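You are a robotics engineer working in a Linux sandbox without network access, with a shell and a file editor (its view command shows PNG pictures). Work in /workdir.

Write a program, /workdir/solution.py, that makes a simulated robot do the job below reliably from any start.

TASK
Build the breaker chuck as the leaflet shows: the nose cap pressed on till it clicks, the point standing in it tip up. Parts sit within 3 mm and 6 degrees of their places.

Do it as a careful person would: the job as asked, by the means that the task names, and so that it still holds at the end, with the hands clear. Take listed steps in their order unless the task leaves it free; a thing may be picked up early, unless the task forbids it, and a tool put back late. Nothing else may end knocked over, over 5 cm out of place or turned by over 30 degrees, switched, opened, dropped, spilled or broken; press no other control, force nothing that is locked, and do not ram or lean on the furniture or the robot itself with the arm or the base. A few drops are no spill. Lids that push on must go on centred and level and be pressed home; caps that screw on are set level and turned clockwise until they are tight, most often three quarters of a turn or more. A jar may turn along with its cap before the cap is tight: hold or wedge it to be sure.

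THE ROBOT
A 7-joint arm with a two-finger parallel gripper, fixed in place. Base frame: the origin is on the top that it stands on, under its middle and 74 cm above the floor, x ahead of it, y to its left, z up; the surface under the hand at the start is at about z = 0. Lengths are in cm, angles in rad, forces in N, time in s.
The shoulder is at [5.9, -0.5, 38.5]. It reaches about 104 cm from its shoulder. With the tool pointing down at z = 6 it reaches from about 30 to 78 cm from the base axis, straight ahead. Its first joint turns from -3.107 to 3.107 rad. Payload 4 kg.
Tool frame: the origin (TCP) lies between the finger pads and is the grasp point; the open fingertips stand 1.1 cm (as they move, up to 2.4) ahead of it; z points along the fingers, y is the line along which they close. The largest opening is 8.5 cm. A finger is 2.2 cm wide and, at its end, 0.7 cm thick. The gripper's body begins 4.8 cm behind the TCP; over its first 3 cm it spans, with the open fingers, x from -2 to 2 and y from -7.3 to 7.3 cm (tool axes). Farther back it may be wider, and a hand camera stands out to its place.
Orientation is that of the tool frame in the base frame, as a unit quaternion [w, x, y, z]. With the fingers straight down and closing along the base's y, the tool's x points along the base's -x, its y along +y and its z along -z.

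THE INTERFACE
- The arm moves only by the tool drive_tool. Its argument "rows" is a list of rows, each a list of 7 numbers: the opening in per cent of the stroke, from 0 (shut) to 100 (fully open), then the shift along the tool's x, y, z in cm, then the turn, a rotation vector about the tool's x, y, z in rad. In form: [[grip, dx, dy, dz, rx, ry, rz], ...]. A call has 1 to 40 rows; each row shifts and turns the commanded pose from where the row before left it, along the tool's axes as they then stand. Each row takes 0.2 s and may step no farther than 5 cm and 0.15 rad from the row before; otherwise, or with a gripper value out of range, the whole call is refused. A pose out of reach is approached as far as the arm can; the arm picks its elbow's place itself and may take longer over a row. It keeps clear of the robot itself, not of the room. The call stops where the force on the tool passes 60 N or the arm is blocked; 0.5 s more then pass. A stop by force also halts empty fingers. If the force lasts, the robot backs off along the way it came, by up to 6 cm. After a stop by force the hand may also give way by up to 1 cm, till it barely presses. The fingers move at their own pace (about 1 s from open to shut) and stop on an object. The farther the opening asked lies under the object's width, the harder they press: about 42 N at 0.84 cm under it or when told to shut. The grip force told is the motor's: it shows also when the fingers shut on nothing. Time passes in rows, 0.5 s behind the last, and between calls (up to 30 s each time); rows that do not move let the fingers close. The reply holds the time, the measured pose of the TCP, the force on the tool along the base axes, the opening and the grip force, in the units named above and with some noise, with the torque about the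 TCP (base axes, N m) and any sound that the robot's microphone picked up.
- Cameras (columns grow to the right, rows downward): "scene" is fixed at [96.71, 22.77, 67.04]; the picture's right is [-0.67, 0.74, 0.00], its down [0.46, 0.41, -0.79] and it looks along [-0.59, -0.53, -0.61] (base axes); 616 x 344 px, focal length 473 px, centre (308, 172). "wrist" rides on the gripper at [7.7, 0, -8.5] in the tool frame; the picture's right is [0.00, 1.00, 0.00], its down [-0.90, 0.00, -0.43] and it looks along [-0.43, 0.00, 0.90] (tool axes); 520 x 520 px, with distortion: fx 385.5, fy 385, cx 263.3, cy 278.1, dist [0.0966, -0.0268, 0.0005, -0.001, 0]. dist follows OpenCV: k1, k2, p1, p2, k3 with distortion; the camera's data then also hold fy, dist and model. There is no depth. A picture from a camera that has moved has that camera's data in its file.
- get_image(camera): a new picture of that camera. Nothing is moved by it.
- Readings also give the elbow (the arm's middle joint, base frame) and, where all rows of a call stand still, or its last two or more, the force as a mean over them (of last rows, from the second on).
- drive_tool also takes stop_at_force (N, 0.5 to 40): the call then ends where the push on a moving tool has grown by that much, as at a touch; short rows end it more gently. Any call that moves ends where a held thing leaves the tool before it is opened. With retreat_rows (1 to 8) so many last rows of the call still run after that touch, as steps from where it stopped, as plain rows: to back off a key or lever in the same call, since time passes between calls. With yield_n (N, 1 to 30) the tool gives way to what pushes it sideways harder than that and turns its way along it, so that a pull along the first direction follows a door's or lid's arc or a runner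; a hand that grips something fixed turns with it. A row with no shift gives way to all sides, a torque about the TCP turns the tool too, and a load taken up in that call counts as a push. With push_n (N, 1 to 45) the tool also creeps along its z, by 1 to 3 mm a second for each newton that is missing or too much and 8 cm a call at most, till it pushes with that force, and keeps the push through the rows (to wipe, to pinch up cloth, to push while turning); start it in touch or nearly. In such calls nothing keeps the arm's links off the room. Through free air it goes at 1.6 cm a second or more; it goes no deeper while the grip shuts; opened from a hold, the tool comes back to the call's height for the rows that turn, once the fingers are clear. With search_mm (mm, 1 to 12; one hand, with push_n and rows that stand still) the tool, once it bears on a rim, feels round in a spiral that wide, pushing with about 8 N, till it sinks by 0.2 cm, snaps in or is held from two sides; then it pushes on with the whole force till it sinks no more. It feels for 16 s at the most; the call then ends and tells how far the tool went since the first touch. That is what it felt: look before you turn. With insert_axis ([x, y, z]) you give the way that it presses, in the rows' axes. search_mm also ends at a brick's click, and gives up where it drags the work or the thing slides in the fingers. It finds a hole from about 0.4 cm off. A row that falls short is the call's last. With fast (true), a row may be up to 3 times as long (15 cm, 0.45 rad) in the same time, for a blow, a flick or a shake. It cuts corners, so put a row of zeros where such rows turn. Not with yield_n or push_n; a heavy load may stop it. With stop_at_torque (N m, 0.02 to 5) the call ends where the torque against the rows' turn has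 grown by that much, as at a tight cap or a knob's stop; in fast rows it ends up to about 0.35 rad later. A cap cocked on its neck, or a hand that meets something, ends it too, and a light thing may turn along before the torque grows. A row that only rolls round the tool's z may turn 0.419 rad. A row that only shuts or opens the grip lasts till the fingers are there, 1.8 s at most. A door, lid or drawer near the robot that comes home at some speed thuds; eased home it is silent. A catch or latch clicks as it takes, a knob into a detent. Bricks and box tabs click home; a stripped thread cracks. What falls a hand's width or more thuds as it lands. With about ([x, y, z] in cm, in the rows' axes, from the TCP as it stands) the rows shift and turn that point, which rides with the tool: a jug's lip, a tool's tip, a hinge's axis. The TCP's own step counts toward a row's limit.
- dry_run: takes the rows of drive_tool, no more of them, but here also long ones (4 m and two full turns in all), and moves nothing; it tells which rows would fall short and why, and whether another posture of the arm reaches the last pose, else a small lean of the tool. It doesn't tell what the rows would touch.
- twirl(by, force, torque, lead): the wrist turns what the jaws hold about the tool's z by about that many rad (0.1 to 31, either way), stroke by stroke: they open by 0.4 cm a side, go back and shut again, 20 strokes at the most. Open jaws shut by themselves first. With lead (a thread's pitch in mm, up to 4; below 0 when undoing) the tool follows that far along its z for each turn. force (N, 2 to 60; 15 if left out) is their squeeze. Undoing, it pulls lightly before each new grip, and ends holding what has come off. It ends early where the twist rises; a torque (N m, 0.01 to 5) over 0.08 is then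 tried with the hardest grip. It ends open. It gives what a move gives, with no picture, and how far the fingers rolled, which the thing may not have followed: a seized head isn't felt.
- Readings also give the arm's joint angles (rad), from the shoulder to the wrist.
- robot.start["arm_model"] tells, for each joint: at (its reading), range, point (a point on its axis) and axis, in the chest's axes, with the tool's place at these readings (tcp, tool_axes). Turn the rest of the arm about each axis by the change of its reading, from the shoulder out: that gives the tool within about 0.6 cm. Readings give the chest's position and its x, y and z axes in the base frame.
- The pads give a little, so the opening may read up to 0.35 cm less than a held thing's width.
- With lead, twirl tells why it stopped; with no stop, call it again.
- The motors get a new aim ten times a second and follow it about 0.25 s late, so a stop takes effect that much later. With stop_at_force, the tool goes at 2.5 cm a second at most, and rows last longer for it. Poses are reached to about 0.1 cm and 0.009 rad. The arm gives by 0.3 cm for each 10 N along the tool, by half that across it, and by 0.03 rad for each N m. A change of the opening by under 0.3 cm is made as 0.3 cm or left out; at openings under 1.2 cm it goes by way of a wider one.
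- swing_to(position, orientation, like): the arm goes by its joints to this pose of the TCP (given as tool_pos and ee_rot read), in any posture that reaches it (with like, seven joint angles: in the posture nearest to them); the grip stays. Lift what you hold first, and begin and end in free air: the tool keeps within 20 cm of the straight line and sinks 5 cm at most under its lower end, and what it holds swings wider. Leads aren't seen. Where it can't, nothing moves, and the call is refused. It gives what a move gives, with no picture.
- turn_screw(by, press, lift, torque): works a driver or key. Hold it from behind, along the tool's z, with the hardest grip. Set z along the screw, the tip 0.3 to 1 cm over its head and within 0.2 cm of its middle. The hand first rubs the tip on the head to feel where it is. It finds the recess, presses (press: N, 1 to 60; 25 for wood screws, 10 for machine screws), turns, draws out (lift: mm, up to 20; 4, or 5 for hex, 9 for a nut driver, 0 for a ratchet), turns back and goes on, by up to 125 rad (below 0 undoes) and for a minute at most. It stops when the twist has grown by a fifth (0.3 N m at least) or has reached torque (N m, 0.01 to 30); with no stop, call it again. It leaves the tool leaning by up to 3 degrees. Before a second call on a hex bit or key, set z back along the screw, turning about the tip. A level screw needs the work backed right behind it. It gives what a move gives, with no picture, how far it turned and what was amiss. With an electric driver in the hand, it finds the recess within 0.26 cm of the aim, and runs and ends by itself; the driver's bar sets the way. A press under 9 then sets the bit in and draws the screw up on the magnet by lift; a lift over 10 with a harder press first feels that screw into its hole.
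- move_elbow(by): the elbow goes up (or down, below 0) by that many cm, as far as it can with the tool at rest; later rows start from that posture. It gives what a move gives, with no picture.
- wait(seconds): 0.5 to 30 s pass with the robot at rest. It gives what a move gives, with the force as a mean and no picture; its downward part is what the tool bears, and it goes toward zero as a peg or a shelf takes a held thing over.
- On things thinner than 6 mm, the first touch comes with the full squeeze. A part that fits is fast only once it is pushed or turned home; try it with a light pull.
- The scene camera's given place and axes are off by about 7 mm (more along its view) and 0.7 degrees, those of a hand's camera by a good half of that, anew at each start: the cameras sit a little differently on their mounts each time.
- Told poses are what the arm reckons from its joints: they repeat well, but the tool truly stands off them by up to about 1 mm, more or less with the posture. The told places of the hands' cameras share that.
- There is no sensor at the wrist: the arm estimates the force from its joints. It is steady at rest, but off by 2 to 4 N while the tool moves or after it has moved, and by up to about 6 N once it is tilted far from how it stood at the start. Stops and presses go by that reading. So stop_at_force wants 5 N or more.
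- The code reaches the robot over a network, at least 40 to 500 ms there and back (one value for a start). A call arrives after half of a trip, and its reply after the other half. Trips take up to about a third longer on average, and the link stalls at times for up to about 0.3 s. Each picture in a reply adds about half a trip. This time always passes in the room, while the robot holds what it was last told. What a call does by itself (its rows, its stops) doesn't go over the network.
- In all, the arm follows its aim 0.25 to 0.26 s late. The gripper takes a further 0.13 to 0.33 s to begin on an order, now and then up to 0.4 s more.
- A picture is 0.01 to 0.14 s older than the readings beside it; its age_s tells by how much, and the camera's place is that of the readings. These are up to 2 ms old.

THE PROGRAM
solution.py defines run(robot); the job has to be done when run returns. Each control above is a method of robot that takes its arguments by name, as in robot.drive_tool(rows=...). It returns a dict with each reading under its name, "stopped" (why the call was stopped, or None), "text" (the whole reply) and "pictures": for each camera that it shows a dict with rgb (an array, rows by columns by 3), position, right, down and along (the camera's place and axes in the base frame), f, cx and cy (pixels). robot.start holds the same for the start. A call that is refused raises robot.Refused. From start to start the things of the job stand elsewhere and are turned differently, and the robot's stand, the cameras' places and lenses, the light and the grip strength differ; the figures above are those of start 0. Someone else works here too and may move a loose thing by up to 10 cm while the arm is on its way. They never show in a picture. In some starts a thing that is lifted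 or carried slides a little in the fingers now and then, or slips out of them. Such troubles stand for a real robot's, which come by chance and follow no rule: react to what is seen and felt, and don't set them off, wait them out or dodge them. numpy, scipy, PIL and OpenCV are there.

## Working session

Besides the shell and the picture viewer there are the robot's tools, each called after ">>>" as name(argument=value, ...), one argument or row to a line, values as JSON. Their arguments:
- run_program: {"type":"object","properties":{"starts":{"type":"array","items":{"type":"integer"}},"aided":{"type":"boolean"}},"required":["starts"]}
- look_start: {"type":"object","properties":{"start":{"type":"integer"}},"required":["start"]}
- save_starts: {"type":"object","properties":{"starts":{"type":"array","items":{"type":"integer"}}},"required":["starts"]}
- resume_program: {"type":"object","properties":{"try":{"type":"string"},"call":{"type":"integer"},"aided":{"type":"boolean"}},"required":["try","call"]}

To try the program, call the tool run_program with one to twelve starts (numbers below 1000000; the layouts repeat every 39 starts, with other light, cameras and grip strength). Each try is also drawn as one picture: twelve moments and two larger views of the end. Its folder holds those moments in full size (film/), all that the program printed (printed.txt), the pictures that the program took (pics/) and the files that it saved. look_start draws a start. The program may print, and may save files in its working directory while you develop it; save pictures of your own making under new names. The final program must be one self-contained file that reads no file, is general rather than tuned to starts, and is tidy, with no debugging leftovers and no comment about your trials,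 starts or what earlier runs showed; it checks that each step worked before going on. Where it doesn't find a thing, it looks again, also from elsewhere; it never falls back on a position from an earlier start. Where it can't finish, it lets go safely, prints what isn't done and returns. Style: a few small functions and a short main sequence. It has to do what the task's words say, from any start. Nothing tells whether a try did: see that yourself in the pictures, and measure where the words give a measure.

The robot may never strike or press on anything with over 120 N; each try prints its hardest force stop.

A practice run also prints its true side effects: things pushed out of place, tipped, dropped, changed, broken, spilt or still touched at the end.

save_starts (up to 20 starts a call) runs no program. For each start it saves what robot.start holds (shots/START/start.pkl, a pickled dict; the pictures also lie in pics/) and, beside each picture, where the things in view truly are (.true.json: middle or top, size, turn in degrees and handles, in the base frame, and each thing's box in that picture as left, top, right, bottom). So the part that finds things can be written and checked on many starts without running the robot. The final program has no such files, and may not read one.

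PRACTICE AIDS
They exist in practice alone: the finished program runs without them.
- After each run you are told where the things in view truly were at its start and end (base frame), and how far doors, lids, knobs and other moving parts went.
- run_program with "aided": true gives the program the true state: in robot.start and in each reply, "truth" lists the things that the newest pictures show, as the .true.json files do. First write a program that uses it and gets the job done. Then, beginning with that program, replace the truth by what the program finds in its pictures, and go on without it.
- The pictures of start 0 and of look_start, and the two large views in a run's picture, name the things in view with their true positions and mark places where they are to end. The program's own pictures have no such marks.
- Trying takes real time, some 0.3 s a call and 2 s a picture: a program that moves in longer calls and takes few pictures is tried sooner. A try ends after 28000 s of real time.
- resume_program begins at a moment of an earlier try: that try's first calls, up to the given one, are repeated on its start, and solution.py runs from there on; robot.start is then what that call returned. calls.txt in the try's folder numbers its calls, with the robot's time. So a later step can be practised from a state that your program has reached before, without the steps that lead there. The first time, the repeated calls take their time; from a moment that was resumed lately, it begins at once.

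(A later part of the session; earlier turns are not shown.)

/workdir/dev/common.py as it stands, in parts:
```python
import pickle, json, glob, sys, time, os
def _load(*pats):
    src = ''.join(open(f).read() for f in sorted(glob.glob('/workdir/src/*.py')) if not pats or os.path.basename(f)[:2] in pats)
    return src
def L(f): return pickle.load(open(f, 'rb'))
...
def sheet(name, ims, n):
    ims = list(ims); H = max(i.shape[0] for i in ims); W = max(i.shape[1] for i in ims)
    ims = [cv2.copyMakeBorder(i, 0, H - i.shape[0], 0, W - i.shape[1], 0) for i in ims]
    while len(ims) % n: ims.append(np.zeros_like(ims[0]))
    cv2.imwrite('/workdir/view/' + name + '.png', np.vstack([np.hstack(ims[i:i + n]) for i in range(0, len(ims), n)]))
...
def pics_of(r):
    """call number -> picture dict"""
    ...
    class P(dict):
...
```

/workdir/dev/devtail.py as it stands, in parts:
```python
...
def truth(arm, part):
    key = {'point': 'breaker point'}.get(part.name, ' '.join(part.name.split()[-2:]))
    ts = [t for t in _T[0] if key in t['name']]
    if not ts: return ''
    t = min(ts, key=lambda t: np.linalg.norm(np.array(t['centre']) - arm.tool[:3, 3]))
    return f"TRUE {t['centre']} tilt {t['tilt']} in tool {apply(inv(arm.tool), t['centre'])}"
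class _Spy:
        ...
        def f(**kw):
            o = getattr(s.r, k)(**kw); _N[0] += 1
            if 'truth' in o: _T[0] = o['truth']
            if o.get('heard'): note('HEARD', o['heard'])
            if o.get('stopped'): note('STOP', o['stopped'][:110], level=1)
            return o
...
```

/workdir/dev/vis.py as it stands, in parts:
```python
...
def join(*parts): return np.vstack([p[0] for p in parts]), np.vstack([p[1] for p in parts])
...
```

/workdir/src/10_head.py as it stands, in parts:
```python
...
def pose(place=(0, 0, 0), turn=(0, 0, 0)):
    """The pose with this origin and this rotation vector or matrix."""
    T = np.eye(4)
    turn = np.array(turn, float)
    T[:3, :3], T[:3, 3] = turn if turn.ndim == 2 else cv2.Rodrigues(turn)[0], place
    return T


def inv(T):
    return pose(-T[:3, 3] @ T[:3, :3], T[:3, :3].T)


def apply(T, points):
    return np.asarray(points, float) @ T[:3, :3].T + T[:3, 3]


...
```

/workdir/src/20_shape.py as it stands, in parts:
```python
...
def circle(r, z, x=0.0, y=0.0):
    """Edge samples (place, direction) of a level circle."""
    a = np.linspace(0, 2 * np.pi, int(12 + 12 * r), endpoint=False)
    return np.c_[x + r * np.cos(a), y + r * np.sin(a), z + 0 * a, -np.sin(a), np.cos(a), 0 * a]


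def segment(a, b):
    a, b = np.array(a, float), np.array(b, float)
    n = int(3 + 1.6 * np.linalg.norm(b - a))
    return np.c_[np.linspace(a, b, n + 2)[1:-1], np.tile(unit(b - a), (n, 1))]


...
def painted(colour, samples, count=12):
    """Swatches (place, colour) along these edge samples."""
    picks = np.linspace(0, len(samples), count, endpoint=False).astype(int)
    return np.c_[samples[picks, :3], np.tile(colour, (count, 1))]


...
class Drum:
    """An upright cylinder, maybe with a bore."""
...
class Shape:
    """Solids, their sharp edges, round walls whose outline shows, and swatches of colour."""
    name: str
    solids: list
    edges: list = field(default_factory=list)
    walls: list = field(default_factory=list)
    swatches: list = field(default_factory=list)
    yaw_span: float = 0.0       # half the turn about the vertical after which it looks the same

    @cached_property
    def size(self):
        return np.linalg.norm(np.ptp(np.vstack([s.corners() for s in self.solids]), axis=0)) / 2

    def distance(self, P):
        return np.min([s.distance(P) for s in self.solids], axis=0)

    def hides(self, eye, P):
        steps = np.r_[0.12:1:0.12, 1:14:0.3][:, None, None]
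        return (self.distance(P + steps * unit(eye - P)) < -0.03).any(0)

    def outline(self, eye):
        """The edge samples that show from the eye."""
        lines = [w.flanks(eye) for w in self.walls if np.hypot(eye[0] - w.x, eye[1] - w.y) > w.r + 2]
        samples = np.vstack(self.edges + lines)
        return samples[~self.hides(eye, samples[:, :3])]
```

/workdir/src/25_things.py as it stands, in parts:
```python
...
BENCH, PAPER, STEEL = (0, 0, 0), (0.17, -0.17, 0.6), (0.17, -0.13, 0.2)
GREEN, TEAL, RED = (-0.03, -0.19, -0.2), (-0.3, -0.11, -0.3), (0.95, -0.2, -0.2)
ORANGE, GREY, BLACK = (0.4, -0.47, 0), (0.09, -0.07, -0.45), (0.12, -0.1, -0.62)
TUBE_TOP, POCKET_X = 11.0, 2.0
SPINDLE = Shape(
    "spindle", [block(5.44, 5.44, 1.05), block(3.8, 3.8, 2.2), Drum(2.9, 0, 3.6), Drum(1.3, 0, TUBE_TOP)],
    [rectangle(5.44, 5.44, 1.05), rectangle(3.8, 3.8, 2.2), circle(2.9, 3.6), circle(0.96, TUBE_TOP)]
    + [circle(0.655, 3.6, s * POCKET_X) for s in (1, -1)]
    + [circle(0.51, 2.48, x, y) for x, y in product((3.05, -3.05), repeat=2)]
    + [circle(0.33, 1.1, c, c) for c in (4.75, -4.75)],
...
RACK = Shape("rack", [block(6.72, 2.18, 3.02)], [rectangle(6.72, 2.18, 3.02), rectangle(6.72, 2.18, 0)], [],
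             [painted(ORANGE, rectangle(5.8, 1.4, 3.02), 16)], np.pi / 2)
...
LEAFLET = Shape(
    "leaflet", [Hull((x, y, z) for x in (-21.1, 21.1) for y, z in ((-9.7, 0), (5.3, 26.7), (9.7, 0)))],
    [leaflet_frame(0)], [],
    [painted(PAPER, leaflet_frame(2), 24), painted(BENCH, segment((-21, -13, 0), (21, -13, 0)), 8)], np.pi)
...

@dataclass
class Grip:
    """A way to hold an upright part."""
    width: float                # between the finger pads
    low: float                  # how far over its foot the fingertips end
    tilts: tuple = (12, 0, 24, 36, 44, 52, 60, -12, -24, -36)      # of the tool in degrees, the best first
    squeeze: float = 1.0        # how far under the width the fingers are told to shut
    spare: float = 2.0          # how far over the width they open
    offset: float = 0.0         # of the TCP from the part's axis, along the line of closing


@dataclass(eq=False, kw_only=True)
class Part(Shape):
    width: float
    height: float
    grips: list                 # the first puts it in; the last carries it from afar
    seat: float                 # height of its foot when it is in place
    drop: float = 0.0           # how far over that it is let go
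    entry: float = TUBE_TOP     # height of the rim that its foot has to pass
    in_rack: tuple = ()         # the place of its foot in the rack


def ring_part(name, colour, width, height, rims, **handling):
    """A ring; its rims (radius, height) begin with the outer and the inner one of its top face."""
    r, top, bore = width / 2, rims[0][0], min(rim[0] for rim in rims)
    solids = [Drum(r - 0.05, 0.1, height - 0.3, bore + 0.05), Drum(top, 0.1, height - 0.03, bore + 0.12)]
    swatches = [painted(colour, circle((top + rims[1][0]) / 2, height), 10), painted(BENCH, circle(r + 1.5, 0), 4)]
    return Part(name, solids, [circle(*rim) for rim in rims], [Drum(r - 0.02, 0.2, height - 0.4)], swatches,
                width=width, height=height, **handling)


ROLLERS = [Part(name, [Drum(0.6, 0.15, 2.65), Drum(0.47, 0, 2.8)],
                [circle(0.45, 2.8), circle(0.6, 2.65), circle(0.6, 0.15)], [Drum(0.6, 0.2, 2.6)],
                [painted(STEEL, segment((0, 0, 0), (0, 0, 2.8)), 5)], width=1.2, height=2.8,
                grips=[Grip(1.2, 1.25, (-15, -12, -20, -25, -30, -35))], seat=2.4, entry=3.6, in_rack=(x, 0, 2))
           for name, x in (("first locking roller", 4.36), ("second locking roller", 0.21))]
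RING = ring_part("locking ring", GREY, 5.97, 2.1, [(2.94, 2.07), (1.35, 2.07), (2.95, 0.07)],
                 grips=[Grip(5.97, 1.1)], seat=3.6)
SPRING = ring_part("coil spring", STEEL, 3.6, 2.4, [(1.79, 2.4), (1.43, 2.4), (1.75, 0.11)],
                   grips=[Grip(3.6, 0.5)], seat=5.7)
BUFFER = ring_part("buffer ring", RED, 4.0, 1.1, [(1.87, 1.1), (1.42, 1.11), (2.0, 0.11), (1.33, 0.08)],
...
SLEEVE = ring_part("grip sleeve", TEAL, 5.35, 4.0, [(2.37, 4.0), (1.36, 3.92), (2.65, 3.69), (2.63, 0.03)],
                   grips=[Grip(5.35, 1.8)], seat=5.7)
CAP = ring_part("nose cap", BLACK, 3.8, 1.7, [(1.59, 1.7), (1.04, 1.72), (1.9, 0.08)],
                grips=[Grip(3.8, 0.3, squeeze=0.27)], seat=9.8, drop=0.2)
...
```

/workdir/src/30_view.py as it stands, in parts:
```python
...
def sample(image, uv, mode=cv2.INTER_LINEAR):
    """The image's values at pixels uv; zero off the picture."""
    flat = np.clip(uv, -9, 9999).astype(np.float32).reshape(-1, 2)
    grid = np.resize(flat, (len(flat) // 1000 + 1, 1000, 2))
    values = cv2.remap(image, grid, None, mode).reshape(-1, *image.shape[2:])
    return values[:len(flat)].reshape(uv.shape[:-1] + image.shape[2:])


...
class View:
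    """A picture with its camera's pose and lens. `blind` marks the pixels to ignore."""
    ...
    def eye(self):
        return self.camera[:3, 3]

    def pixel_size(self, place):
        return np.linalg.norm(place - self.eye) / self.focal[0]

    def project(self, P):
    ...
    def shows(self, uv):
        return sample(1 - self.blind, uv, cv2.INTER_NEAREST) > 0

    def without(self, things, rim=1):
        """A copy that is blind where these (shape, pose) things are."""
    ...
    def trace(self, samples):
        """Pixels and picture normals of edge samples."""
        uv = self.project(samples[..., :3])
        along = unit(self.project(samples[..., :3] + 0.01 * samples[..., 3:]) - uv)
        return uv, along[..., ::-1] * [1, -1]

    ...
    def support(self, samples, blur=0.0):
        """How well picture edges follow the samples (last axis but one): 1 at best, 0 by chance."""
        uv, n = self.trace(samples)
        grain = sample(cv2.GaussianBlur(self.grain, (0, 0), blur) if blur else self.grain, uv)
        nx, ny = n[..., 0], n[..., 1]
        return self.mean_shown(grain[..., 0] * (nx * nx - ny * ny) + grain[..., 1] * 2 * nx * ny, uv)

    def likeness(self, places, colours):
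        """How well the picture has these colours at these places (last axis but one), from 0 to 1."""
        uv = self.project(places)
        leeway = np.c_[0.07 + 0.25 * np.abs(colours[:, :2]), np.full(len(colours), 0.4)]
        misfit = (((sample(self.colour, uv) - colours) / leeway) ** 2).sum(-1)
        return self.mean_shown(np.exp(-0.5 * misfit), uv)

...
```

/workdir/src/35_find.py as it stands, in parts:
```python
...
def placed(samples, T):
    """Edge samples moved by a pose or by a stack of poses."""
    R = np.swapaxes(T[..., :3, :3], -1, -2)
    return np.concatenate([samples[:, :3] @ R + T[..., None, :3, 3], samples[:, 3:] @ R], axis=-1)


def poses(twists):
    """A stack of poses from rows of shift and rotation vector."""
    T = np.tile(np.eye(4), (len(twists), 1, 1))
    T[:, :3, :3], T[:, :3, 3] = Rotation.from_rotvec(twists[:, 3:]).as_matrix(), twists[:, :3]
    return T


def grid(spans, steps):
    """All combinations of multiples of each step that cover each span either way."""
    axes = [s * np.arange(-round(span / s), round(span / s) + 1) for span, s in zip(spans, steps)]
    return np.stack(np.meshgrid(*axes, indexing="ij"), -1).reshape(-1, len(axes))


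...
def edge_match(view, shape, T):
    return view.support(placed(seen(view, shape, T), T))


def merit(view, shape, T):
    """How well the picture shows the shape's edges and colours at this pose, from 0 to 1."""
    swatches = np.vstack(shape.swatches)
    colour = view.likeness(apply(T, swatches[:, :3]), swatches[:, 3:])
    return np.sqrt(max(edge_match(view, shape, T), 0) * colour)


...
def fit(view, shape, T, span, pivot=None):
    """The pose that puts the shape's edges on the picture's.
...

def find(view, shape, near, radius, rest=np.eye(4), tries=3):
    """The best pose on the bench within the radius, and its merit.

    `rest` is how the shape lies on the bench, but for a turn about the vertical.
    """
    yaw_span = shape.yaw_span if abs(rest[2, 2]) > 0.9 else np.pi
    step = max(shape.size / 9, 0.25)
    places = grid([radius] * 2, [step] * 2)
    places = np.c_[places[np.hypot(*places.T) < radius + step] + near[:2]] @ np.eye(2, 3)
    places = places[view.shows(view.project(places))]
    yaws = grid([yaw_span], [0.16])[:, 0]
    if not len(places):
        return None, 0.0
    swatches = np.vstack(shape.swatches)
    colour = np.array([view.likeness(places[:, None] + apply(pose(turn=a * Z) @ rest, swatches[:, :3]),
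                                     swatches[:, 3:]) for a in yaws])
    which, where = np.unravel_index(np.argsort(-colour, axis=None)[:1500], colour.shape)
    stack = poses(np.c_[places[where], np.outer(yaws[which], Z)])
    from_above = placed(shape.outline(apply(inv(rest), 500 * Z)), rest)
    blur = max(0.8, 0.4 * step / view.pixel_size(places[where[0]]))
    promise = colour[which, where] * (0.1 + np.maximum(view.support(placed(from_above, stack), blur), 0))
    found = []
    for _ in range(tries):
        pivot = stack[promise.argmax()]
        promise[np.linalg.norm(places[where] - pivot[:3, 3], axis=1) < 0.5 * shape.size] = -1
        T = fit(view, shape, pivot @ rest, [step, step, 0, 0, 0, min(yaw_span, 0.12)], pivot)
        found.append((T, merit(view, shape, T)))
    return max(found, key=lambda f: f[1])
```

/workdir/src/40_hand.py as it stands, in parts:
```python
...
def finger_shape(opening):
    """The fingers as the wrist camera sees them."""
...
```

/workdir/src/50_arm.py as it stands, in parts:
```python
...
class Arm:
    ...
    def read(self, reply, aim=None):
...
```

View /workdir/view/a.png

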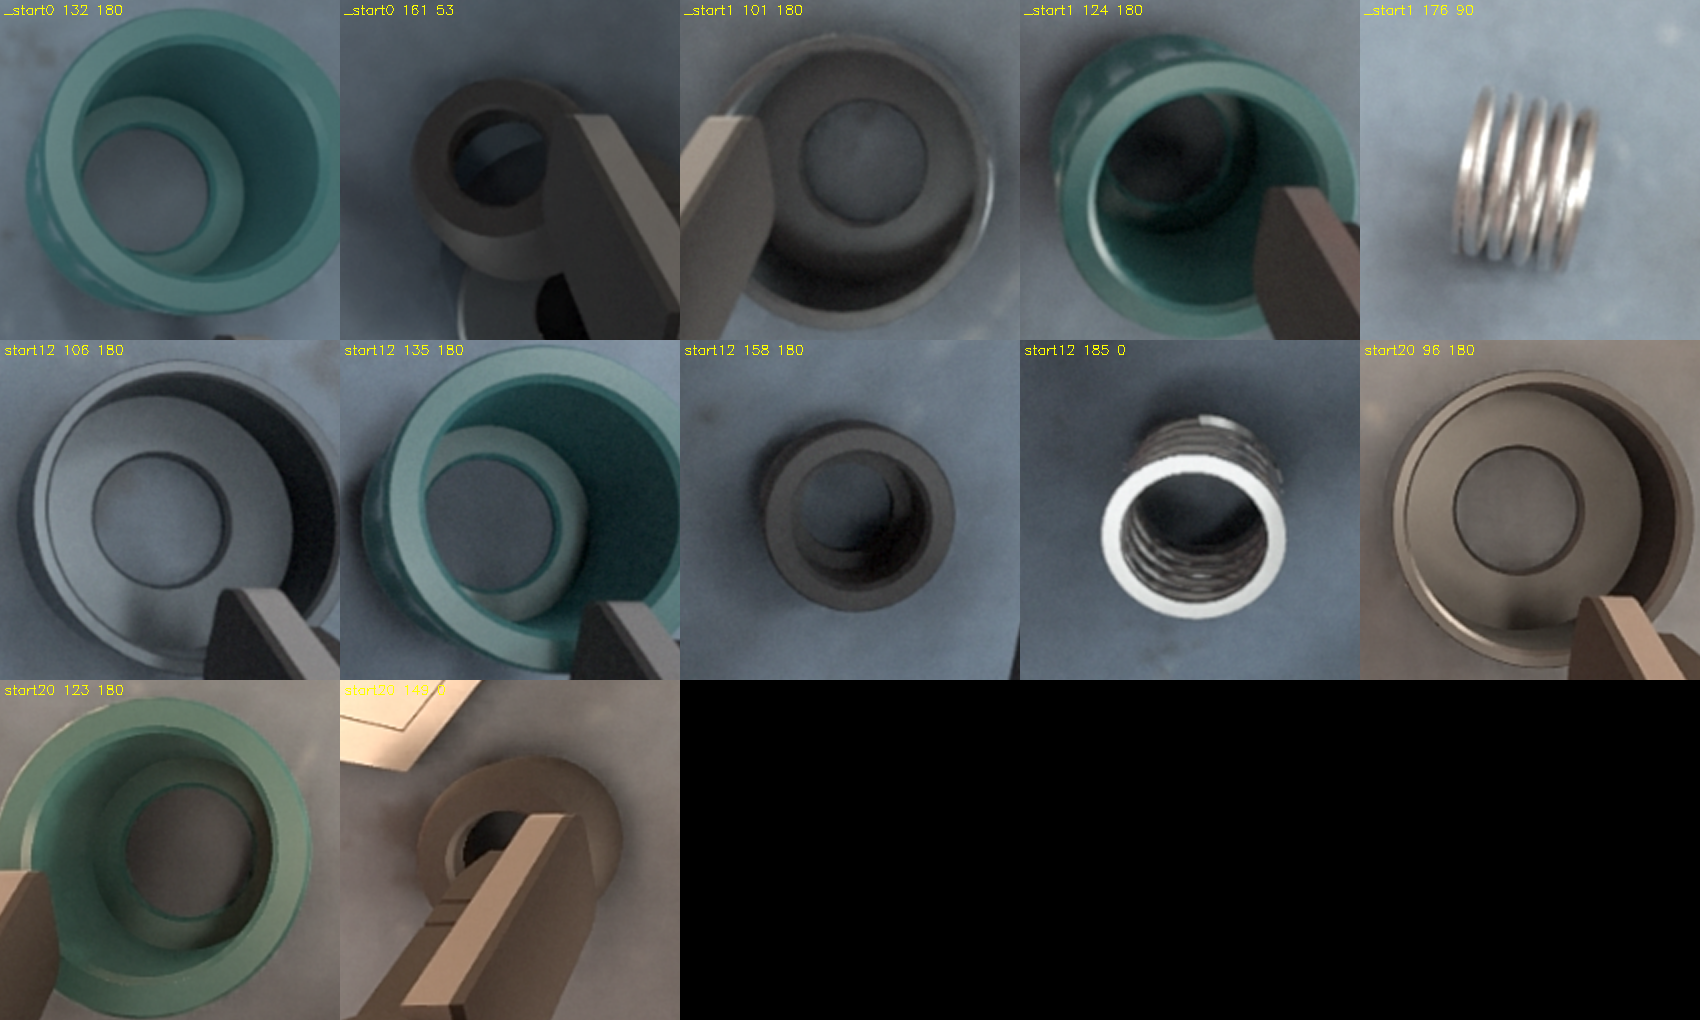

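```bash
cd /workdir && for d in runs/012_start3 runs/012_start4 runs/012_start20 runs/013_start1 runs/013_start6 runs/013_start20; do echo == $d; grep -n -B4 -A3 "left the tool" $d/log.txt | cut -c1-230 | head -12; done; ls runs/012_start3; sed -n 20,30p runs/012_start3/calls.txt | cut -c1-250
```

```text
== runs/012_start3
31-[23] gripped 1.2 16.7 off [ 0.    0.02 -0.04]
32-[24] in hand [0.   0.04 0.  ] -0.06 [ 0.5   0.05 -0.39] -5.19 [0.45 0.56] w 1.2 16.7 TRUE [39.5, 36.2, 3.4] tilt 0 in tool [-0.34  0.05  2.7 ] 
33-[27] in hand [ 0.    0.02 -0.  ] -0.09 [-0.07  0.02  0.04] -1.03 [0.56 0.56] w 1.2 16.6 TRUE [39.5, 36.3, 11.4] tilt 0 in tool [-0.39  0.01  2.65] 
34-[27] travel [58.6  35.28 17.6 ] cost 0.24 lifts 0.0 0.15 2 q [ 0.54  1.23  0.    0.51 -0.1   1.65 -0.38]
35:[28] STOP the held thing left the tool; the commanded pose is now the measured one
36-[28] SETBACK the arm was stopped on its way TRUE [51.6, 41.9, 0.6] tilt 90 in tool [ 2.44 -3.24 20.91]
== runs/012_start4
46-[48] in hand [-0.08  0.06 -0.  ] -0.06 [ 0.33  0.06 -0.31] -3.38 [0.57 0.6 ] w 1.2 41.3 TRUE [36.0, 7.3, 3.4] tilt 0 in tool [-0.43  0.02  2.7 ] 
47-[51] in hand [-0.04  0.07 -0.02] -0.05 [-0.01  0.06 -0.06] -1.04 [0.65 0.64] w 1.2 41.1 TRUE [36.0, 7.3, 11.4] tilt 0 in tool [-0.44 -0.04  2.7 ] 
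48-[51] travel [45.49 -4.6  17.62] cost 0.02 lifts 0.0 0.0 2 q [-0.    0.48  0.    2.21  0.58  0.28  1.96]
49-[52] HEARD thud
50:[52] STOP the held thing left the tool; the commanded pose is now the measured one
51-[52] SETBACK the arm was stopped on its way TRUE [39.7, 0.7, 0.6] tilt 90 in tool [ 2.62  0.68 13.39]
== runs/012_start20
135-[187] check grip sleeve [-0.06  0.04  0.08] 0.04 0.64 0.51 TRUE [59.4, 24.6, 7.7] tilt 0 in tool [-1.58  0.06  8.86]
136-[187] plan nose cap [48.68 36.5  -0.  ] cost 0.34 tilt 12.0 yaw 15.0
137-[188] travel [48.44 36.44 10.77] cost 0.0 lifts 0.0 0.0 1 q [ 0.76  0.85  0.    1.66  0.23  0.46 -0.69]
138-[190] close nose cap 0.8 [48.64 36.51 -0.  ]
139:[194] STOP stopped in row 2: the held thing left the tool; the commanded pose is now the measured one
140-[194] gripped 4.33 1.0 off [-0.04 -0.   -0.04]
141-[195] in hand [-0.09  0.04 -0.02] -0.11 [ 0.06 -0.01 -0.42] -0.82 [0.46 0.58] w 4.33 1.0 TRUE [48.8, 36.5, 0.9] tilt 0 in tool [0.08 0.07 1.96] 
142-[198] in hand [-0.09 -0.   -0.1 ] -0.12 [ 0.02 -0.01 -0.42] 0.65 [0.55 0.67] w 3.65 1.4 TRUE [48.7, 36.6, 8.8] tilt 0 in tool [-0.02 -0.02  2.06] 
143-[198] travel [59.15 24.52 17.96] cost 0.23 lifts 0.0 0.15 2 q [ 0.43  0.75  0.    1.55  0.01  0.63 -0.03]
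144-[199] HEARD thud
145:[199] STOP the held thing left the tool; the commanded pose is now the measured one
146-[199] SETBACK the arm was stopped on its way TRUE [52.1, 34.3, 0.9] tilt 0 in tool [-4.28 -2.15 14.98]
== runs/013_start1
32-[24] in hand [-0.1   0.   -0.09] -0.05 [ 0.16 -0.   -0.32] -3.11 [0.45 0.5 ] w 1.2 20.5 TRUE [29.5, 31.3, 3.4] tilt 0 in tool [-0.3  -0.01  2.69] 
33-[27] in hand [-0.04  0.01 -0.1 ] -0.11 [ 0.03 -0.01 -0.21] -1.69 [0.53 0.55] w 1.2 20.2 TRUE [29.5, 31.2, 11.4] tilt 0 in tool [-0.32  0.06  2.67] 
34-[27] travel [58.25 15.87  7.89] cost 0.45 lifts 0.15 0.15 3 q [-0.05  1.27  0.    1.05 -0.65  1.37 -0.68]
35-[30] HEARD thud
36:[30] STOP the held thing left the tool; the commanded pose is now the measured one
37-[30] SETBACK the arm was stopped on its way
38-[32] plan second locking roller [25.2  30.52  2.  ] cost 3.34 tilt -20.0 yaw 9.45
39-[33] travel [26.55 30.74 13.93] cost 0.22 lifts 0.0 0.15 2 q [ 0.81  0.74  0.    1.85 -0.27  0.86 -0.43]
== runs/013_start6
29-[24] gripped 1.2 33.3 off [ 0.02 -0.05  0.02]
30-[25] in hand [-0.1   0.06 -0.  ] -0.05 [ 0.11  0.05 -0.2 ] -3.56 [0.47 0.5 ] w 1.2 33.3 TRUE [65.5, -21.3, 3.4] tilt 0 in tool [-0.43 -0.06  2.68] 
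31-[28] in hand [-0.07  0.07 -0.01] -0.16 [-0.13  0.06 -0.02] -2.09 [0.55 0.55] w 1.2 33.1 TRUE [65.5, -21.3, 11.4] tilt 0 in tool [-0.47 -0.07  2.68] 
32-[28] travel [60.62 -7.5   7.83] cost 0.0 lifts 0.0 0.0 2 q [-0.44  1.35  0.    0.84 -0.57  1.54 -0.67]
33:[29] STOP the held thing left the tool; the commanded pose is now the measured one
34-[29] SETBACK the arm was stopped on its way
35-[31] plan second locking roller [ 69.65 -20.56   2.  ] cost 3.52 tilt -20.0 yaw -171.18
36-[32] travel [ 68.3  -20.77  13.93] cost 0.0 lifts 0.0 0.0 1 q [-0.41  0.91  0.    1.4  -0.35  0.56 -2.3 ]
== runs/013_start20
31-[23] gripped 1.22 18.3 off [ 0.03 -0.03 -0.03]
32-[24] in hand [-0.11  0.   -0.01] -0.04 [ 0.21 -0.01 -0.25] -2.34 [0.42 0.46] w 1.22 18.3 TRUE [44.5, 26.3, 3.4] tilt 0 in tool [-0.35  0.05  2.7 ] 
33-[27] in hand [-0.08  0.   -0.01] -0.15 [-0.07 -0.   -0.05] -1.93 [0.51 0.58] w 1.22 17.9 TRUE [44.5, 26.3, 11.4] tilt 0 in tool [-0.36  0.07  2.69] 
34-[27] travel [55.33  6.26  7.83] cost 0.0 lifts 0.0 0.0 1 q [-0.14  1.31  0.    0.92 -0.44  1.58 -0.49]
35:[28] STOP the held thing left the tool; the commanded pose is now the measured one
36-[28] SETBACK the arm was stopped on its way
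37-[30] plan second locking roller [40.21 25.65  2.  ] cost 3.58 tilt -15.0 yaw 8.63
38-[31] travel [41.39 25.83 13.9 ] cost 0.0 lifts 0.0 0.0 1 q [ 0.56  0.81  0.    1.62 -0.12  0.96 -0.32]
--
93-[152] travel [69.29 32.08 10.79] cost 0.0 lifts 0.0 0.0 3 q [ 0.82  1.37  0.    0.79  0.98  1.25 -2.06]
94-[156] close coil spring 0.53 [70.31 31.5  -0.  ]
95-[160] gripped 3.61 19.6 off [ 0.03 -0.02 -0.01]
calls.txt
film
film.png
log.txt
pics
printed.txt
records.pkl
solution.py
20 54.0 s drive_tool
21 57.2 s drive_tool
22 59.4 s drive_tool
23 61.3 s drive_tool
24 61.6 s get_image
25 64.0 s drive_tool
26 65.4 s drive_tool
27 65.7 s get_image
28 68.5 s swing_to
```

```bash
cd /workdir && sed -i 's/^def _load/__all__ = ["_load", "L", "pic", "overlay", "sheet", "run_dir", "pics_of", "pickle", "json", "glob", "sys", "time", "os", "np", "cv2"]\ndef _load/' dev/common.py && cat > dev/f3.py <<'E'
from common import *
exec(_load()); exec(open('dev/devtail.py').read().split('#EXPERIMENT')[0])
data={}
for d in sorted(glob.glob('runs/013_*')):
    R=[r for r in L(d+'/records.pkl') if r['kind']=='fallen']; P=pics_of(d)
    for i,r in enumerate(R):
        for part in (RING,SLEEVE,CAP):
            for t in r['truth']:
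                if part.name in t['name'] and t['tilt']==180 and t['centre'][2]>0:
                    v=View(P[r['n']]); v.camera=r['tool']@r['mount']; v=v.without([(finger_shape(r['width']),r['tool'])])
                    c=np.array(t['centre'])
                    if np.linalg.norm(c-v.eye)<36 and v.shows(v.project(c[None]))[0]: data.setdefault(part,[]).append((v,c))
ims=[]
for part,vs in data.items():
    rs=np.arange(0.8,3.2,0.02); zs=np.arange(-0.2,part.height+0.3,0.05); acc=np.zeros((len(zs),len(rs)))
    for v,c in vs:
        sh=Shape('x',[Drum(part.width/2-.1,.1,part.height-.1)],[circle(part.width/2-0.03,part.height-.03)],[Drum(part.width/2,.2,part.height-.3)])
        T=fit(v,sh,pose([c[0],c[1],0]),[.1,.1,0,0,0,0])
        a=np.linspace(0,2*np.pi,60,endpoint=False)
        for i,z in enumerate(zs):
            S=np.stack([np.c_[r*np.cos(a),r*np.sin(a),z+0*a,-np.sin(a),np.cos(a),0*a] for r in rs])
            uv,n=v.trace(placed(S.reshape(-1,6),T)); g=np.linalg.norm(sample(v.tone,uv+.7*n)-sample(v.tone,uv-.7*n),axis=-1)*v.shows(uv)
            acc[i]+=np.minimum(g,.08).reshape(len(rs),-1).mean(1)
    from scipy.ndimage import maximum_filter
    pk=np.argwhere((acc==maximum_filter(acc,(7,7)))); pk=sorted(pk,key=lambda p:-acc[tuple(p)])[:6]
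    print(part.name,len(vs),[(round(rs[j],2),round(part.height-zs[i],2),round(acc[i,j]/len(vs),3)) for i,j in pk])
E
python dev/f3.py; grep -n -B6 -A3 refused runs/012_start16/log.txt | cut -c1-260
```

```text
grip sleeve 13 [(np.float64(2.04), np.float64(0.2), np.float64(0.07)), (np.float64(2.64), np.float64(0.1), np.float64(0.056)), (np.float64(1.46), np.float64(3.6), np.float64(0.054)), (np.float64(1.36), np.float64(3.9), np.float64(0.054)), (np.float64(2.02), np.float64(3.6), np.float64(0.052)), (np.float64(2.6), np.float64(4.2), np.float64(0.045))]
locking ring 9 [(np.float64(1.4), np.float64(1.75), np.float64(0.067)), (np.float64(1.4), np.float64(2.15), np.float64(0.064)), (np.float64(2.64), np.float64(0.1), np.float64(0.063)), (np.float64(2.74), np.float64(0.35), np.float64(0.063)), (np.float64(2.92), np.float64(0.05), np.float64(0.057)), (np.float64(2.6), np.float64(1.75), np.float64(0.055))]
nose cap 3 [(np.float64(1.88), np.float64(0.05), np.float64(0.076)), (np.float64(1.44), np.float64(0.1), np.float64(0.073)), (np.float64(1.92), np.float64(1.15), np.float64(0.061)), (np.float64(2.02), np.float64(1.6), np.float64(0.06)), (np.float64(1.5), np.float64(0.75), np.float64(0.056)), (np.float64(1.02), np.float64(1.9), np.float64(0.056))]
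81-[104] travel [57.74 20.53 11.02] cost 0.0 lifts 0.0 0.0 1 q [ 0.3   0.83  0.    2.1   0.32 -0.42 -0.11]
82-[106] close coil spring 0.72 [58.09 21.05 -0.  ]
83-[110] gripped 3.61 29.3 off [ 0.    0.01 -0.06]
84-[111] in hand [-0.02 -0.04 -0.09] 0.02 [-0.02 -0.03 -0.18] 0.07 [0.93 0.93] w 3.61 29.3 TRUE [58.2, 21.1, 1.2] tilt 0 in tool [-0.43  0.01  2.03] 
85-[114] in hand [-0.02 -0.04 -0.08] 0.01 [-0.02 -0.03 -0.18] 0.77 [0.9 0.9] w 3.61 29.3 TRUE [58.2, 21.0, 9.2] tilt 0 in tool [-0.45  0.07  1.99] 
86-[114] travel [49.26 28.84 18.2 ] cost 0.22 lifts 0.0 0.15 3 q [ 0.31  0.66  0.    2.06 -1.56  0.48  2.36]
87:[115] refused it found no way there; nothing moved
88-[115] SETBACK the arm can't swing there TRUE [52.1, 16.0, 11.3] tilt 19 in tool [-0.45  0.03  2.05]
```

```bash
cd /workdir && cp -r src src_v1 && python - <<'E'
import re
s=open('src/25_things.py').read()
i=s.index('@dataclass\nclass Grip')
s=s[:i]+'''@dataclass
class Grip:
    """A way to hold a part, told as if it stood upright."""
    width: float                # between the finger pads
    low: float                  # how far over its foot the fingertips end
    tilts: tuple = (12, 0, 24, 36, 44, 52, 60, -12, -24, -36)      # of the tool in degrees, the best first
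    squeeze: float = 1.0        # how far under the width the fingers are told to shut
    spare: float = 2.0          # how far over the width they open
    offset: float = 0.0         # of the TCP from the part's axis, along the line of closing
    bite: float = 2.0           # how far past the axis the pads may reach
    drop: float | None = 0.0    # how far over its seat it is let go; None if the grip only serves to carry


@dataclass(eq=False, kw_only=True)
class Part(Shape):
    width: float
    height: float
    grips: list                 # for when it stands, the best first
    side_grips: list            # for when it lies
    seat: float                 # height of its foot when it is in place
    entry: float = TUBE_TOP     # height of the rim that its foot has to pass
    two_way: bool = False       # both ends are alike
    in_rack: tuple = ()         # the place of its foot in the rack

    def __post_init__(self):
        self.flip = pose(self.height * Z, np.pi * X)
        lying = pose(self.width / 2 * Z, np.pi / 2 * Y) @ pose(-self.height / 2 * Z)
        self.rests = [np.eye(4), lying] + [self.flip] * (self.height < self.width and not self.two_way)
        beside = [segment((0, y, 0), (0, y, self.height / 2)) for y in np.array([1, -1]) * (self.width / 2 + 1.2)]
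        self.swatches.append(painted(BENCH, np.vstack(beside), 4))


def ring_part(name, colour, width, height, rims, grips, **handling):
    """A ring; its rims (radius, height) begin with the outer and the inner one of its top face."""
    r, top, bore = width / 2, rims[0][0], min(rim[0] for rim in rims)
    solids = [Drum(r - 0.05, 0.1, height - 0.3, bore + 0.05), Drum(top, 0.1, height - 0.03, bore + 0.12)]
    return Part(name, solids, [circle(*rim) for rim in rims], [Drum(r - 0.02, 0.2, height - 0.4)],
                [painted(colour, circle((top + rims[1][0]) / 2, height - 0.2), 10)], width=width, height=height,
                grips=grips, side_grips=[replace(grips[-1], tilts=(44, 52, 60, -36, 90))], **handling)


ROLLERS = [Part(name, [Drum(0.6, 0.15, 2.65), Drum(0.47, 0, 2.8)],
                [circle(0.45, 2.8), circle(0.6, 2.65), circle(0.6, 0.15)], [Drum(0.6, 0.2, 2.6)],
                [painted(STEEL, segment((0, 0, 0), (0, 0, 2.8)), 7)], width=1.2, height=2.8,
                grips=[Grip(1.2, 1.25, (-15, -12, -20, -25, -30, -35), bite=0.5)],
                side_grips=[Grip(1.2, 0.7, (-35, -45, 45, 55, -60, -90, 90), spare=1.2, bite=0.5, drop=0.55)],
                seat=2.4, entry=3.6, two_way=True, in_rack=(x, 0, 2))
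           for name, x in (("first locking roller", 4.36), ("second locking roller", 0.21))]
RING = ring_part("locking ring", GREY, 5.97, 2.1, [(2.94, 2.07), (1.35, 2.07), (2.95, 0.07), (2.66, 0.08)],
                 [Grip(5.97, 1.1)], seat=3.6)
SPRING = ring_part("coil spring", STEEL, 3.6, 2.4, [(1.79, 2.4), (1.43, 2.4), (1.75, 0.11)],
                   [Grip(3.6, 0.5)], seat=5.7, two_way=True)
BUFFER = ring_part("buffer ring", RED, 4.0, 1.1, [(1.87, 1.1), (1.42, 1.11), (2.0, 0.11), (1.33, 0.08)],
                   [Grip(1.1, 0.5, (0,), spare=1.0, offset=1.45, drop=2.45), Grip(4.0, 0.15, squeeze=0.8, drop=None)],
                   seat=8.1, two_way=True)
SLEEVE = ring_part("grip sleeve", TEAL, 5.35, 4.0,
                   [(2.37, 4.0), (1.36, 3.92), (2.65, 3.69), (2.63, 0.03), (2.04, 0.08)], [Grip(5.35, 1.8)], seat=5.7)
CAP = ring_part("nose cap", BLACK, 3.8, 1.7, [(1.59, 1.7), (1.04, 1.72), (1.9, 0.08), (1.44, 0.08)],
                [Grip(3.8, 0.3, squeeze=0.27, drop=0.2)], seat=9.8)
POINT = Part("point", [Drum(0.9, 0.1, 12.2), Drum(0.45, 12, 16)], [circle(0.9, 6.4), circle(0.88, 0.1)],
             [Drum(0.9, 3.2, 11.4)],
             [painted(BLACK, segment((0, 0, 7), (0, 0, 14)), 6), painted(STEEL, segment((0, 0, 1), (0, 0, 6)), 4)],
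             width=1.8, height=16.0, grips=[Grip(1.8, 9.3)],
             side_grips=[Grip(1.8, 5.85, (-35, -45, 45, 55, 65, -60, -90, 90), spare=1.4, bite=0.78)],
             seat=6.0, entry=11.5, in_rack=(-4.35, 0, 0.4))

STEPS = [*ROLLERS, RING, SPRING, BUFFER, SLEEVE, CAP, POINT]
'''
open('src/25_things.py','w').write(s)
s=open('src/20_shape.py').read()
s=s.replace('''after which it looks the same
''','''after which it looks the same
    rests: tuple = (np.eye(4),)     # how it may rest on the bench, but for a turn about the vertical
''')
open('src/20_shape.py','w').write(s)
s=open('src/35_find.py').read()
i=s.index('def find(')
s=s[:i]+'''def sweep(view, shape, rest, near, radius):
    """Poses on the bench within the radius at which the picture may show the shape resting like this."""
    step = max(shape.size / 9, 0.3)
    yaw_span, yaw_step = shape.yaw_span if abs(rest[2, 2]) > 0.9 else np.pi, max(0.16, 1.4 * step / shape.size)
    places = grid([radius] * 2, [step] * 2)
    places = np.c_[places[np.hypot(*places.T) < radius + step] + near[:2]] @ np.eye(2, 3)
    places = places[view.shows(view.project(places))]
    if not len(places):
        return
    yaws, swatches = grid([yaw_span], [yaw_step])[:, 0], np.vstack(shape.swatches)
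    colour = np.array([view.likeness(places[:, None] + apply(pose(turn=a * Z) @ rest, swatches[:, :3]),
                                     swatches[:, 3:]) for a in yaws])
    which, where = np.unravel_index(np.argsort(-colour, axis=None)[:1500], colour.shape)
    stack = poses(np.c_[places[where], np.outer(yaws[which], Z)])
    from_above = placed(shape.outline(apply(inv(rest), 500 * Z)), rest)
    blur = max(0.8, 0.4 * step / view.pixel_size(places[where[0]]))
    promise = colour[which, where] * (0.1 + np.maximum(view.support(placed(from_above, stack), blur), 0))
    for _ in range(3):
        pivot = stack[promise.argmax()]
        promise[np.linalg.norm(places[where] - pivot[:3, 3], axis=1) < 0.5 * shape.size] = -1
        yield fit(view, shape, pivot @ rest, [step, step, 0, 0, 0, min(yaw_span, 0.75 * yaw_step)], pivot)


def find(view, shape, near, radius, rests):
    """The best pose on the bench within the radius, and its merit."""
    found = [(T, merit(view, shape, T)) for rest in rests for T in sweep(view, shape, rest, near, radius)]
    return max(found, key=lambda f: f[1], default=(None, 0.0))
'''
open('src/35_find.py','w').write(s)
E
cat > dev/f4.py <<'E'
from common import *
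exec(_load()); exec(open('dev/devtail.py').read().split('#EXPERIMENT')[0])
things = {t.name: t for t in [SPINDLE, RACK, LEAFLET, *STEPS]}
ims=[]
for d in sorted(glob.glob('runs/013_*')):
    R=[r for r in L(d+'/records.pkl') if r['kind']=='fallen']; P=pics_of(d)
    for r in R:
        if r['part']=='all': continue
        part=things[r['part']]
        if sys.argv[1] not in part.name: continue
        v=View(P[r['n']]); v.camera=r['tool']@r['mount']
        v=v.without([(finger_shape(r['width']),r['tool'])]+[(things[k],T) for k,T in r['where'].items() if k!=part.name])
        key={'point':'breaker point'}.get(part.name,' '.join(part.name.split()[-2:]))
        ts=[t for t in r['truth'] if key in t['name'] and t['centre'][2]<2.5 and t['centre'][2]>0]
        ts=[t for t in ts if v.shows(v.project(np.array([t['centre']])))[0]]
        out=[]
        for rest in part.rests:
            t0=time.process_time(); T,q=find(v,part,v.eye,45,[rest]); c=apply(T,part.height/2*Z)
            t=min(ts,key=lambda t:np.linalg.norm(c-t['centre'])) if ts else None
            out.append(f"{q:.2f} e{edge_match(v,part,T):.2f} d{np.linalg.norm((c-t['centre'])[:2]) if t else -1:5.2f} {time.process_time()-t0:.1f}s")
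        print(d[-7:],r['n'],f"h{v.eye[2]:.0f}",[t['tilt'] for t in ts],' | '.join(out),flush=True)
E
python dev/f4.py roller > /tmp/a.txt & python dev/f4.py point > /tmp/b.txt; wait; cat /tmp/a.txt /tmp/b.txt
```

```text
_start0 36 h32 [90] 0.48 e0.28 d 1.07 0.1s | 0.38 e0.29 d 1.22 0.6s
_start0 38 h17 [90] 0.30 e0.13 d 0.91 0.1s | 0.45 e0.40 d 0.49 0.2s
_start0 41 h16 [90] 0.32 e0.17 d 0.56 0.1s | 0.43 e0.37 d 1.43 0.2s
_start0 63 h32 [90, 90] 0.40 e0.21 d 0.40 0.1s | 0.63 e0.48 d 0.18 0.5s
_start0 65 h17 [90] 0.33 e0.19 d 0.99 0.1s | 0.48 e0.39 d 0.46 0.2s
_start0 68 h16 [90] 0.32 e0.21 d 0.60 0.1s | 0.43 e0.37 d 1.41 0.2s
_start1 49 h32 [90, 90] 0.30 e0.12 d 0.94 0.1s | 0.44 e0.26 d 0.06 0.6s
_start1 51 h16 [90] 0.23 e0.08 d 0.96 0.1s | 0.47 e0.27 d 0.24 0.2s
_start1 54 h16 [90] 0.44 e0.22 d 0.45 0.1s | 0.49 e0.31 d 0.45 0.2s
start12 34 h31 [90] 0.36 e0.16 d 0.50 0.1s | 0.44 e0.29 d 0.12 0.5s
start12 36 h16 [90] 0.13 e0.03 d12.32 0.0s | 0.31 e0.14 d 8.68 0.2s
start12 39 h16 [90] 0.26 e0.20 d 0.52 0.1s | 0.47 e0.31 d 8.18 0.2s
start12 57 h31 [90, 90] 0.30 e0.14 d16.97 0.1s | 0.44 e0.27 d 0.27 0.5s
start12 59 h17 [90] 0.34 e0.22 d 0.46 0.1s | 0.49 e0.46 d 1.50 0.2s
start12 62 h16 [90] 0.38 e0.23 d 0.43 0.1s | 0.49 e0.35 d 0.31 0.2s
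start20 46 h32 [90, 90] 0.36 e0.18 d 0.87 0.1s | 0.56 e0.44 d 0.23 0.5s
start20 48 h17 [90] 0.47 e0.29 d 1.25 0.1s | 0.59 e0.40 d 0.14 0.2s
start20 51 h16 [90, 90] 0.28 e0.17 d 0.93 0.1s | 0.63 e0.55 d 0.03 0.2s
_start6 50 h31 [90, 90] 0.63 e0.47 d 0.51 0.1s | 0.64 e0.49 d 0.35 0.6s
_start6 52 h16 [90] 0.26 e0.11 d 0.85 0.1s | 0.63 e0.43 d 0.13 0.2s
_start6 55 h16 [90] 0.32 e0.13 d 0.88 0.1s | 0.57 e0.42 d 0.07 0.2s
_start0 86 h32 [90] 0.30 e0.18 d15.01 0.1s | 0.59 e0.73 d 0.09 0.2s
_start0 88 h16 [90] 0.27 e0.18 d 2.47 0.1s | 0.36 e0.37 d24.48 0.3s
_start0 91 h16 [90] 0.28 e0.17 d14.52 0.0s | 0.70 e0.55 d 0.14 0.2s
_start1 73 h32 [90] 0.50 e0.50 d 7.55 0.0s | 0.60 e0.49 d 0.49 0.2s
_start1 75 h17 [90] 0.30 e0.21 d 4.13 0.0s | 0.45 e0.39 d 5.27 0.2s
_start1 77 h16 [90] 0.35 e0.23 d 2.50 0.0s | 0.60 e0.55 d 1.30 0.2s
start12 79 h31 [90] 0.26 e0.15 d17.63 0.0s | 0.54 e0.59 d 0.11 0.2s
start12 81 h16 [] 0.33 e0.32 d-1.00 0.0s | 0.56 e0.40 d-1.00 0.3s
start12 84 h16 [] 0.37 e0.28 d-1.00 0.1s | 0.48 e0.47 d-1.00 0.2s
start20 69 h32 [90] 0.53 e0.50 d 7.59 0.0s | 0.59 e0.48 d 0.67 0.2s
start20 71 h17 [90] 0.29 e0.20 d 5.99 0.0s | 0.63 e0.52 d 0.39 0.2s
start20 74 h16 [90] 0.40 e0.31 d19.18 0.0s | 0.66 e0.52 d 0.40 0.2s
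_start6 73 h32 [90] 0.26 e0.25 d14.73 0.0s | 0.78 e0.66 d 0.13 0.1s
_start6 75 h16 [] 0.29 e0.22 d-1.00 0.0s | 0.40 e0.28 d-1.00 0.2s
_start6 79 h16 [] 0.32 e0.13 d-1.00 0.0s | 0.53 e0.32 d-1.00 0.2s
```

```bash
cd /workdir && cat > dev/f5.py <<'E'
from common import *
exec(_load()); exec(open('dev/devtail.py').read().split('#EXPERIMENT')[0])
things = {t.name: t for t in [SPINDLE, RACK, LEAFLET, *STEPS]}
ims=[]
for d in sorted(glob.glob('runs/013_*')):
    R=[r for r in L(d+'/records.pkl') if r['kind']=='fallen']; P=pics_of(d)
    for r in R:
        if 'roller' not in r['part']: continue
        v=View(P[r['n']]); v.camera=r['tool']@r['mount']; v=v.without([(finger_shape(r['width']),r['tool'])])
        for t in r['truth']:
            if 'roller' in t['name'] and t['tilt']==90 and v.shows(v.project(np.array([t['centre']])))[0]:
                c=np.array(t['centre']); u=v.project(c); h=2.4/v.pixel_size(c)
                uv=u+np.stack(np.meshgrid(np.linspace(-h,h,150),np.linspace(-h,h,150)),-1)
                a=(255*(sample(v.rgb,uv)[...,::-1]/255)**.8).astype(np.uint8); col=sample(v.colour,uv); w=col[...,0]-col[...,1]
                b=cv2.cvtColor(np.clip(w*500+60,0,255).astype(np.uint8),cv2.COLOR_GRAY2BGR)
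                ims.append(np.vstack([a,b]))
print(len(ims)); sheet('a',ims[:33],11)
E
python dev/f5.py
```

```text
27
```

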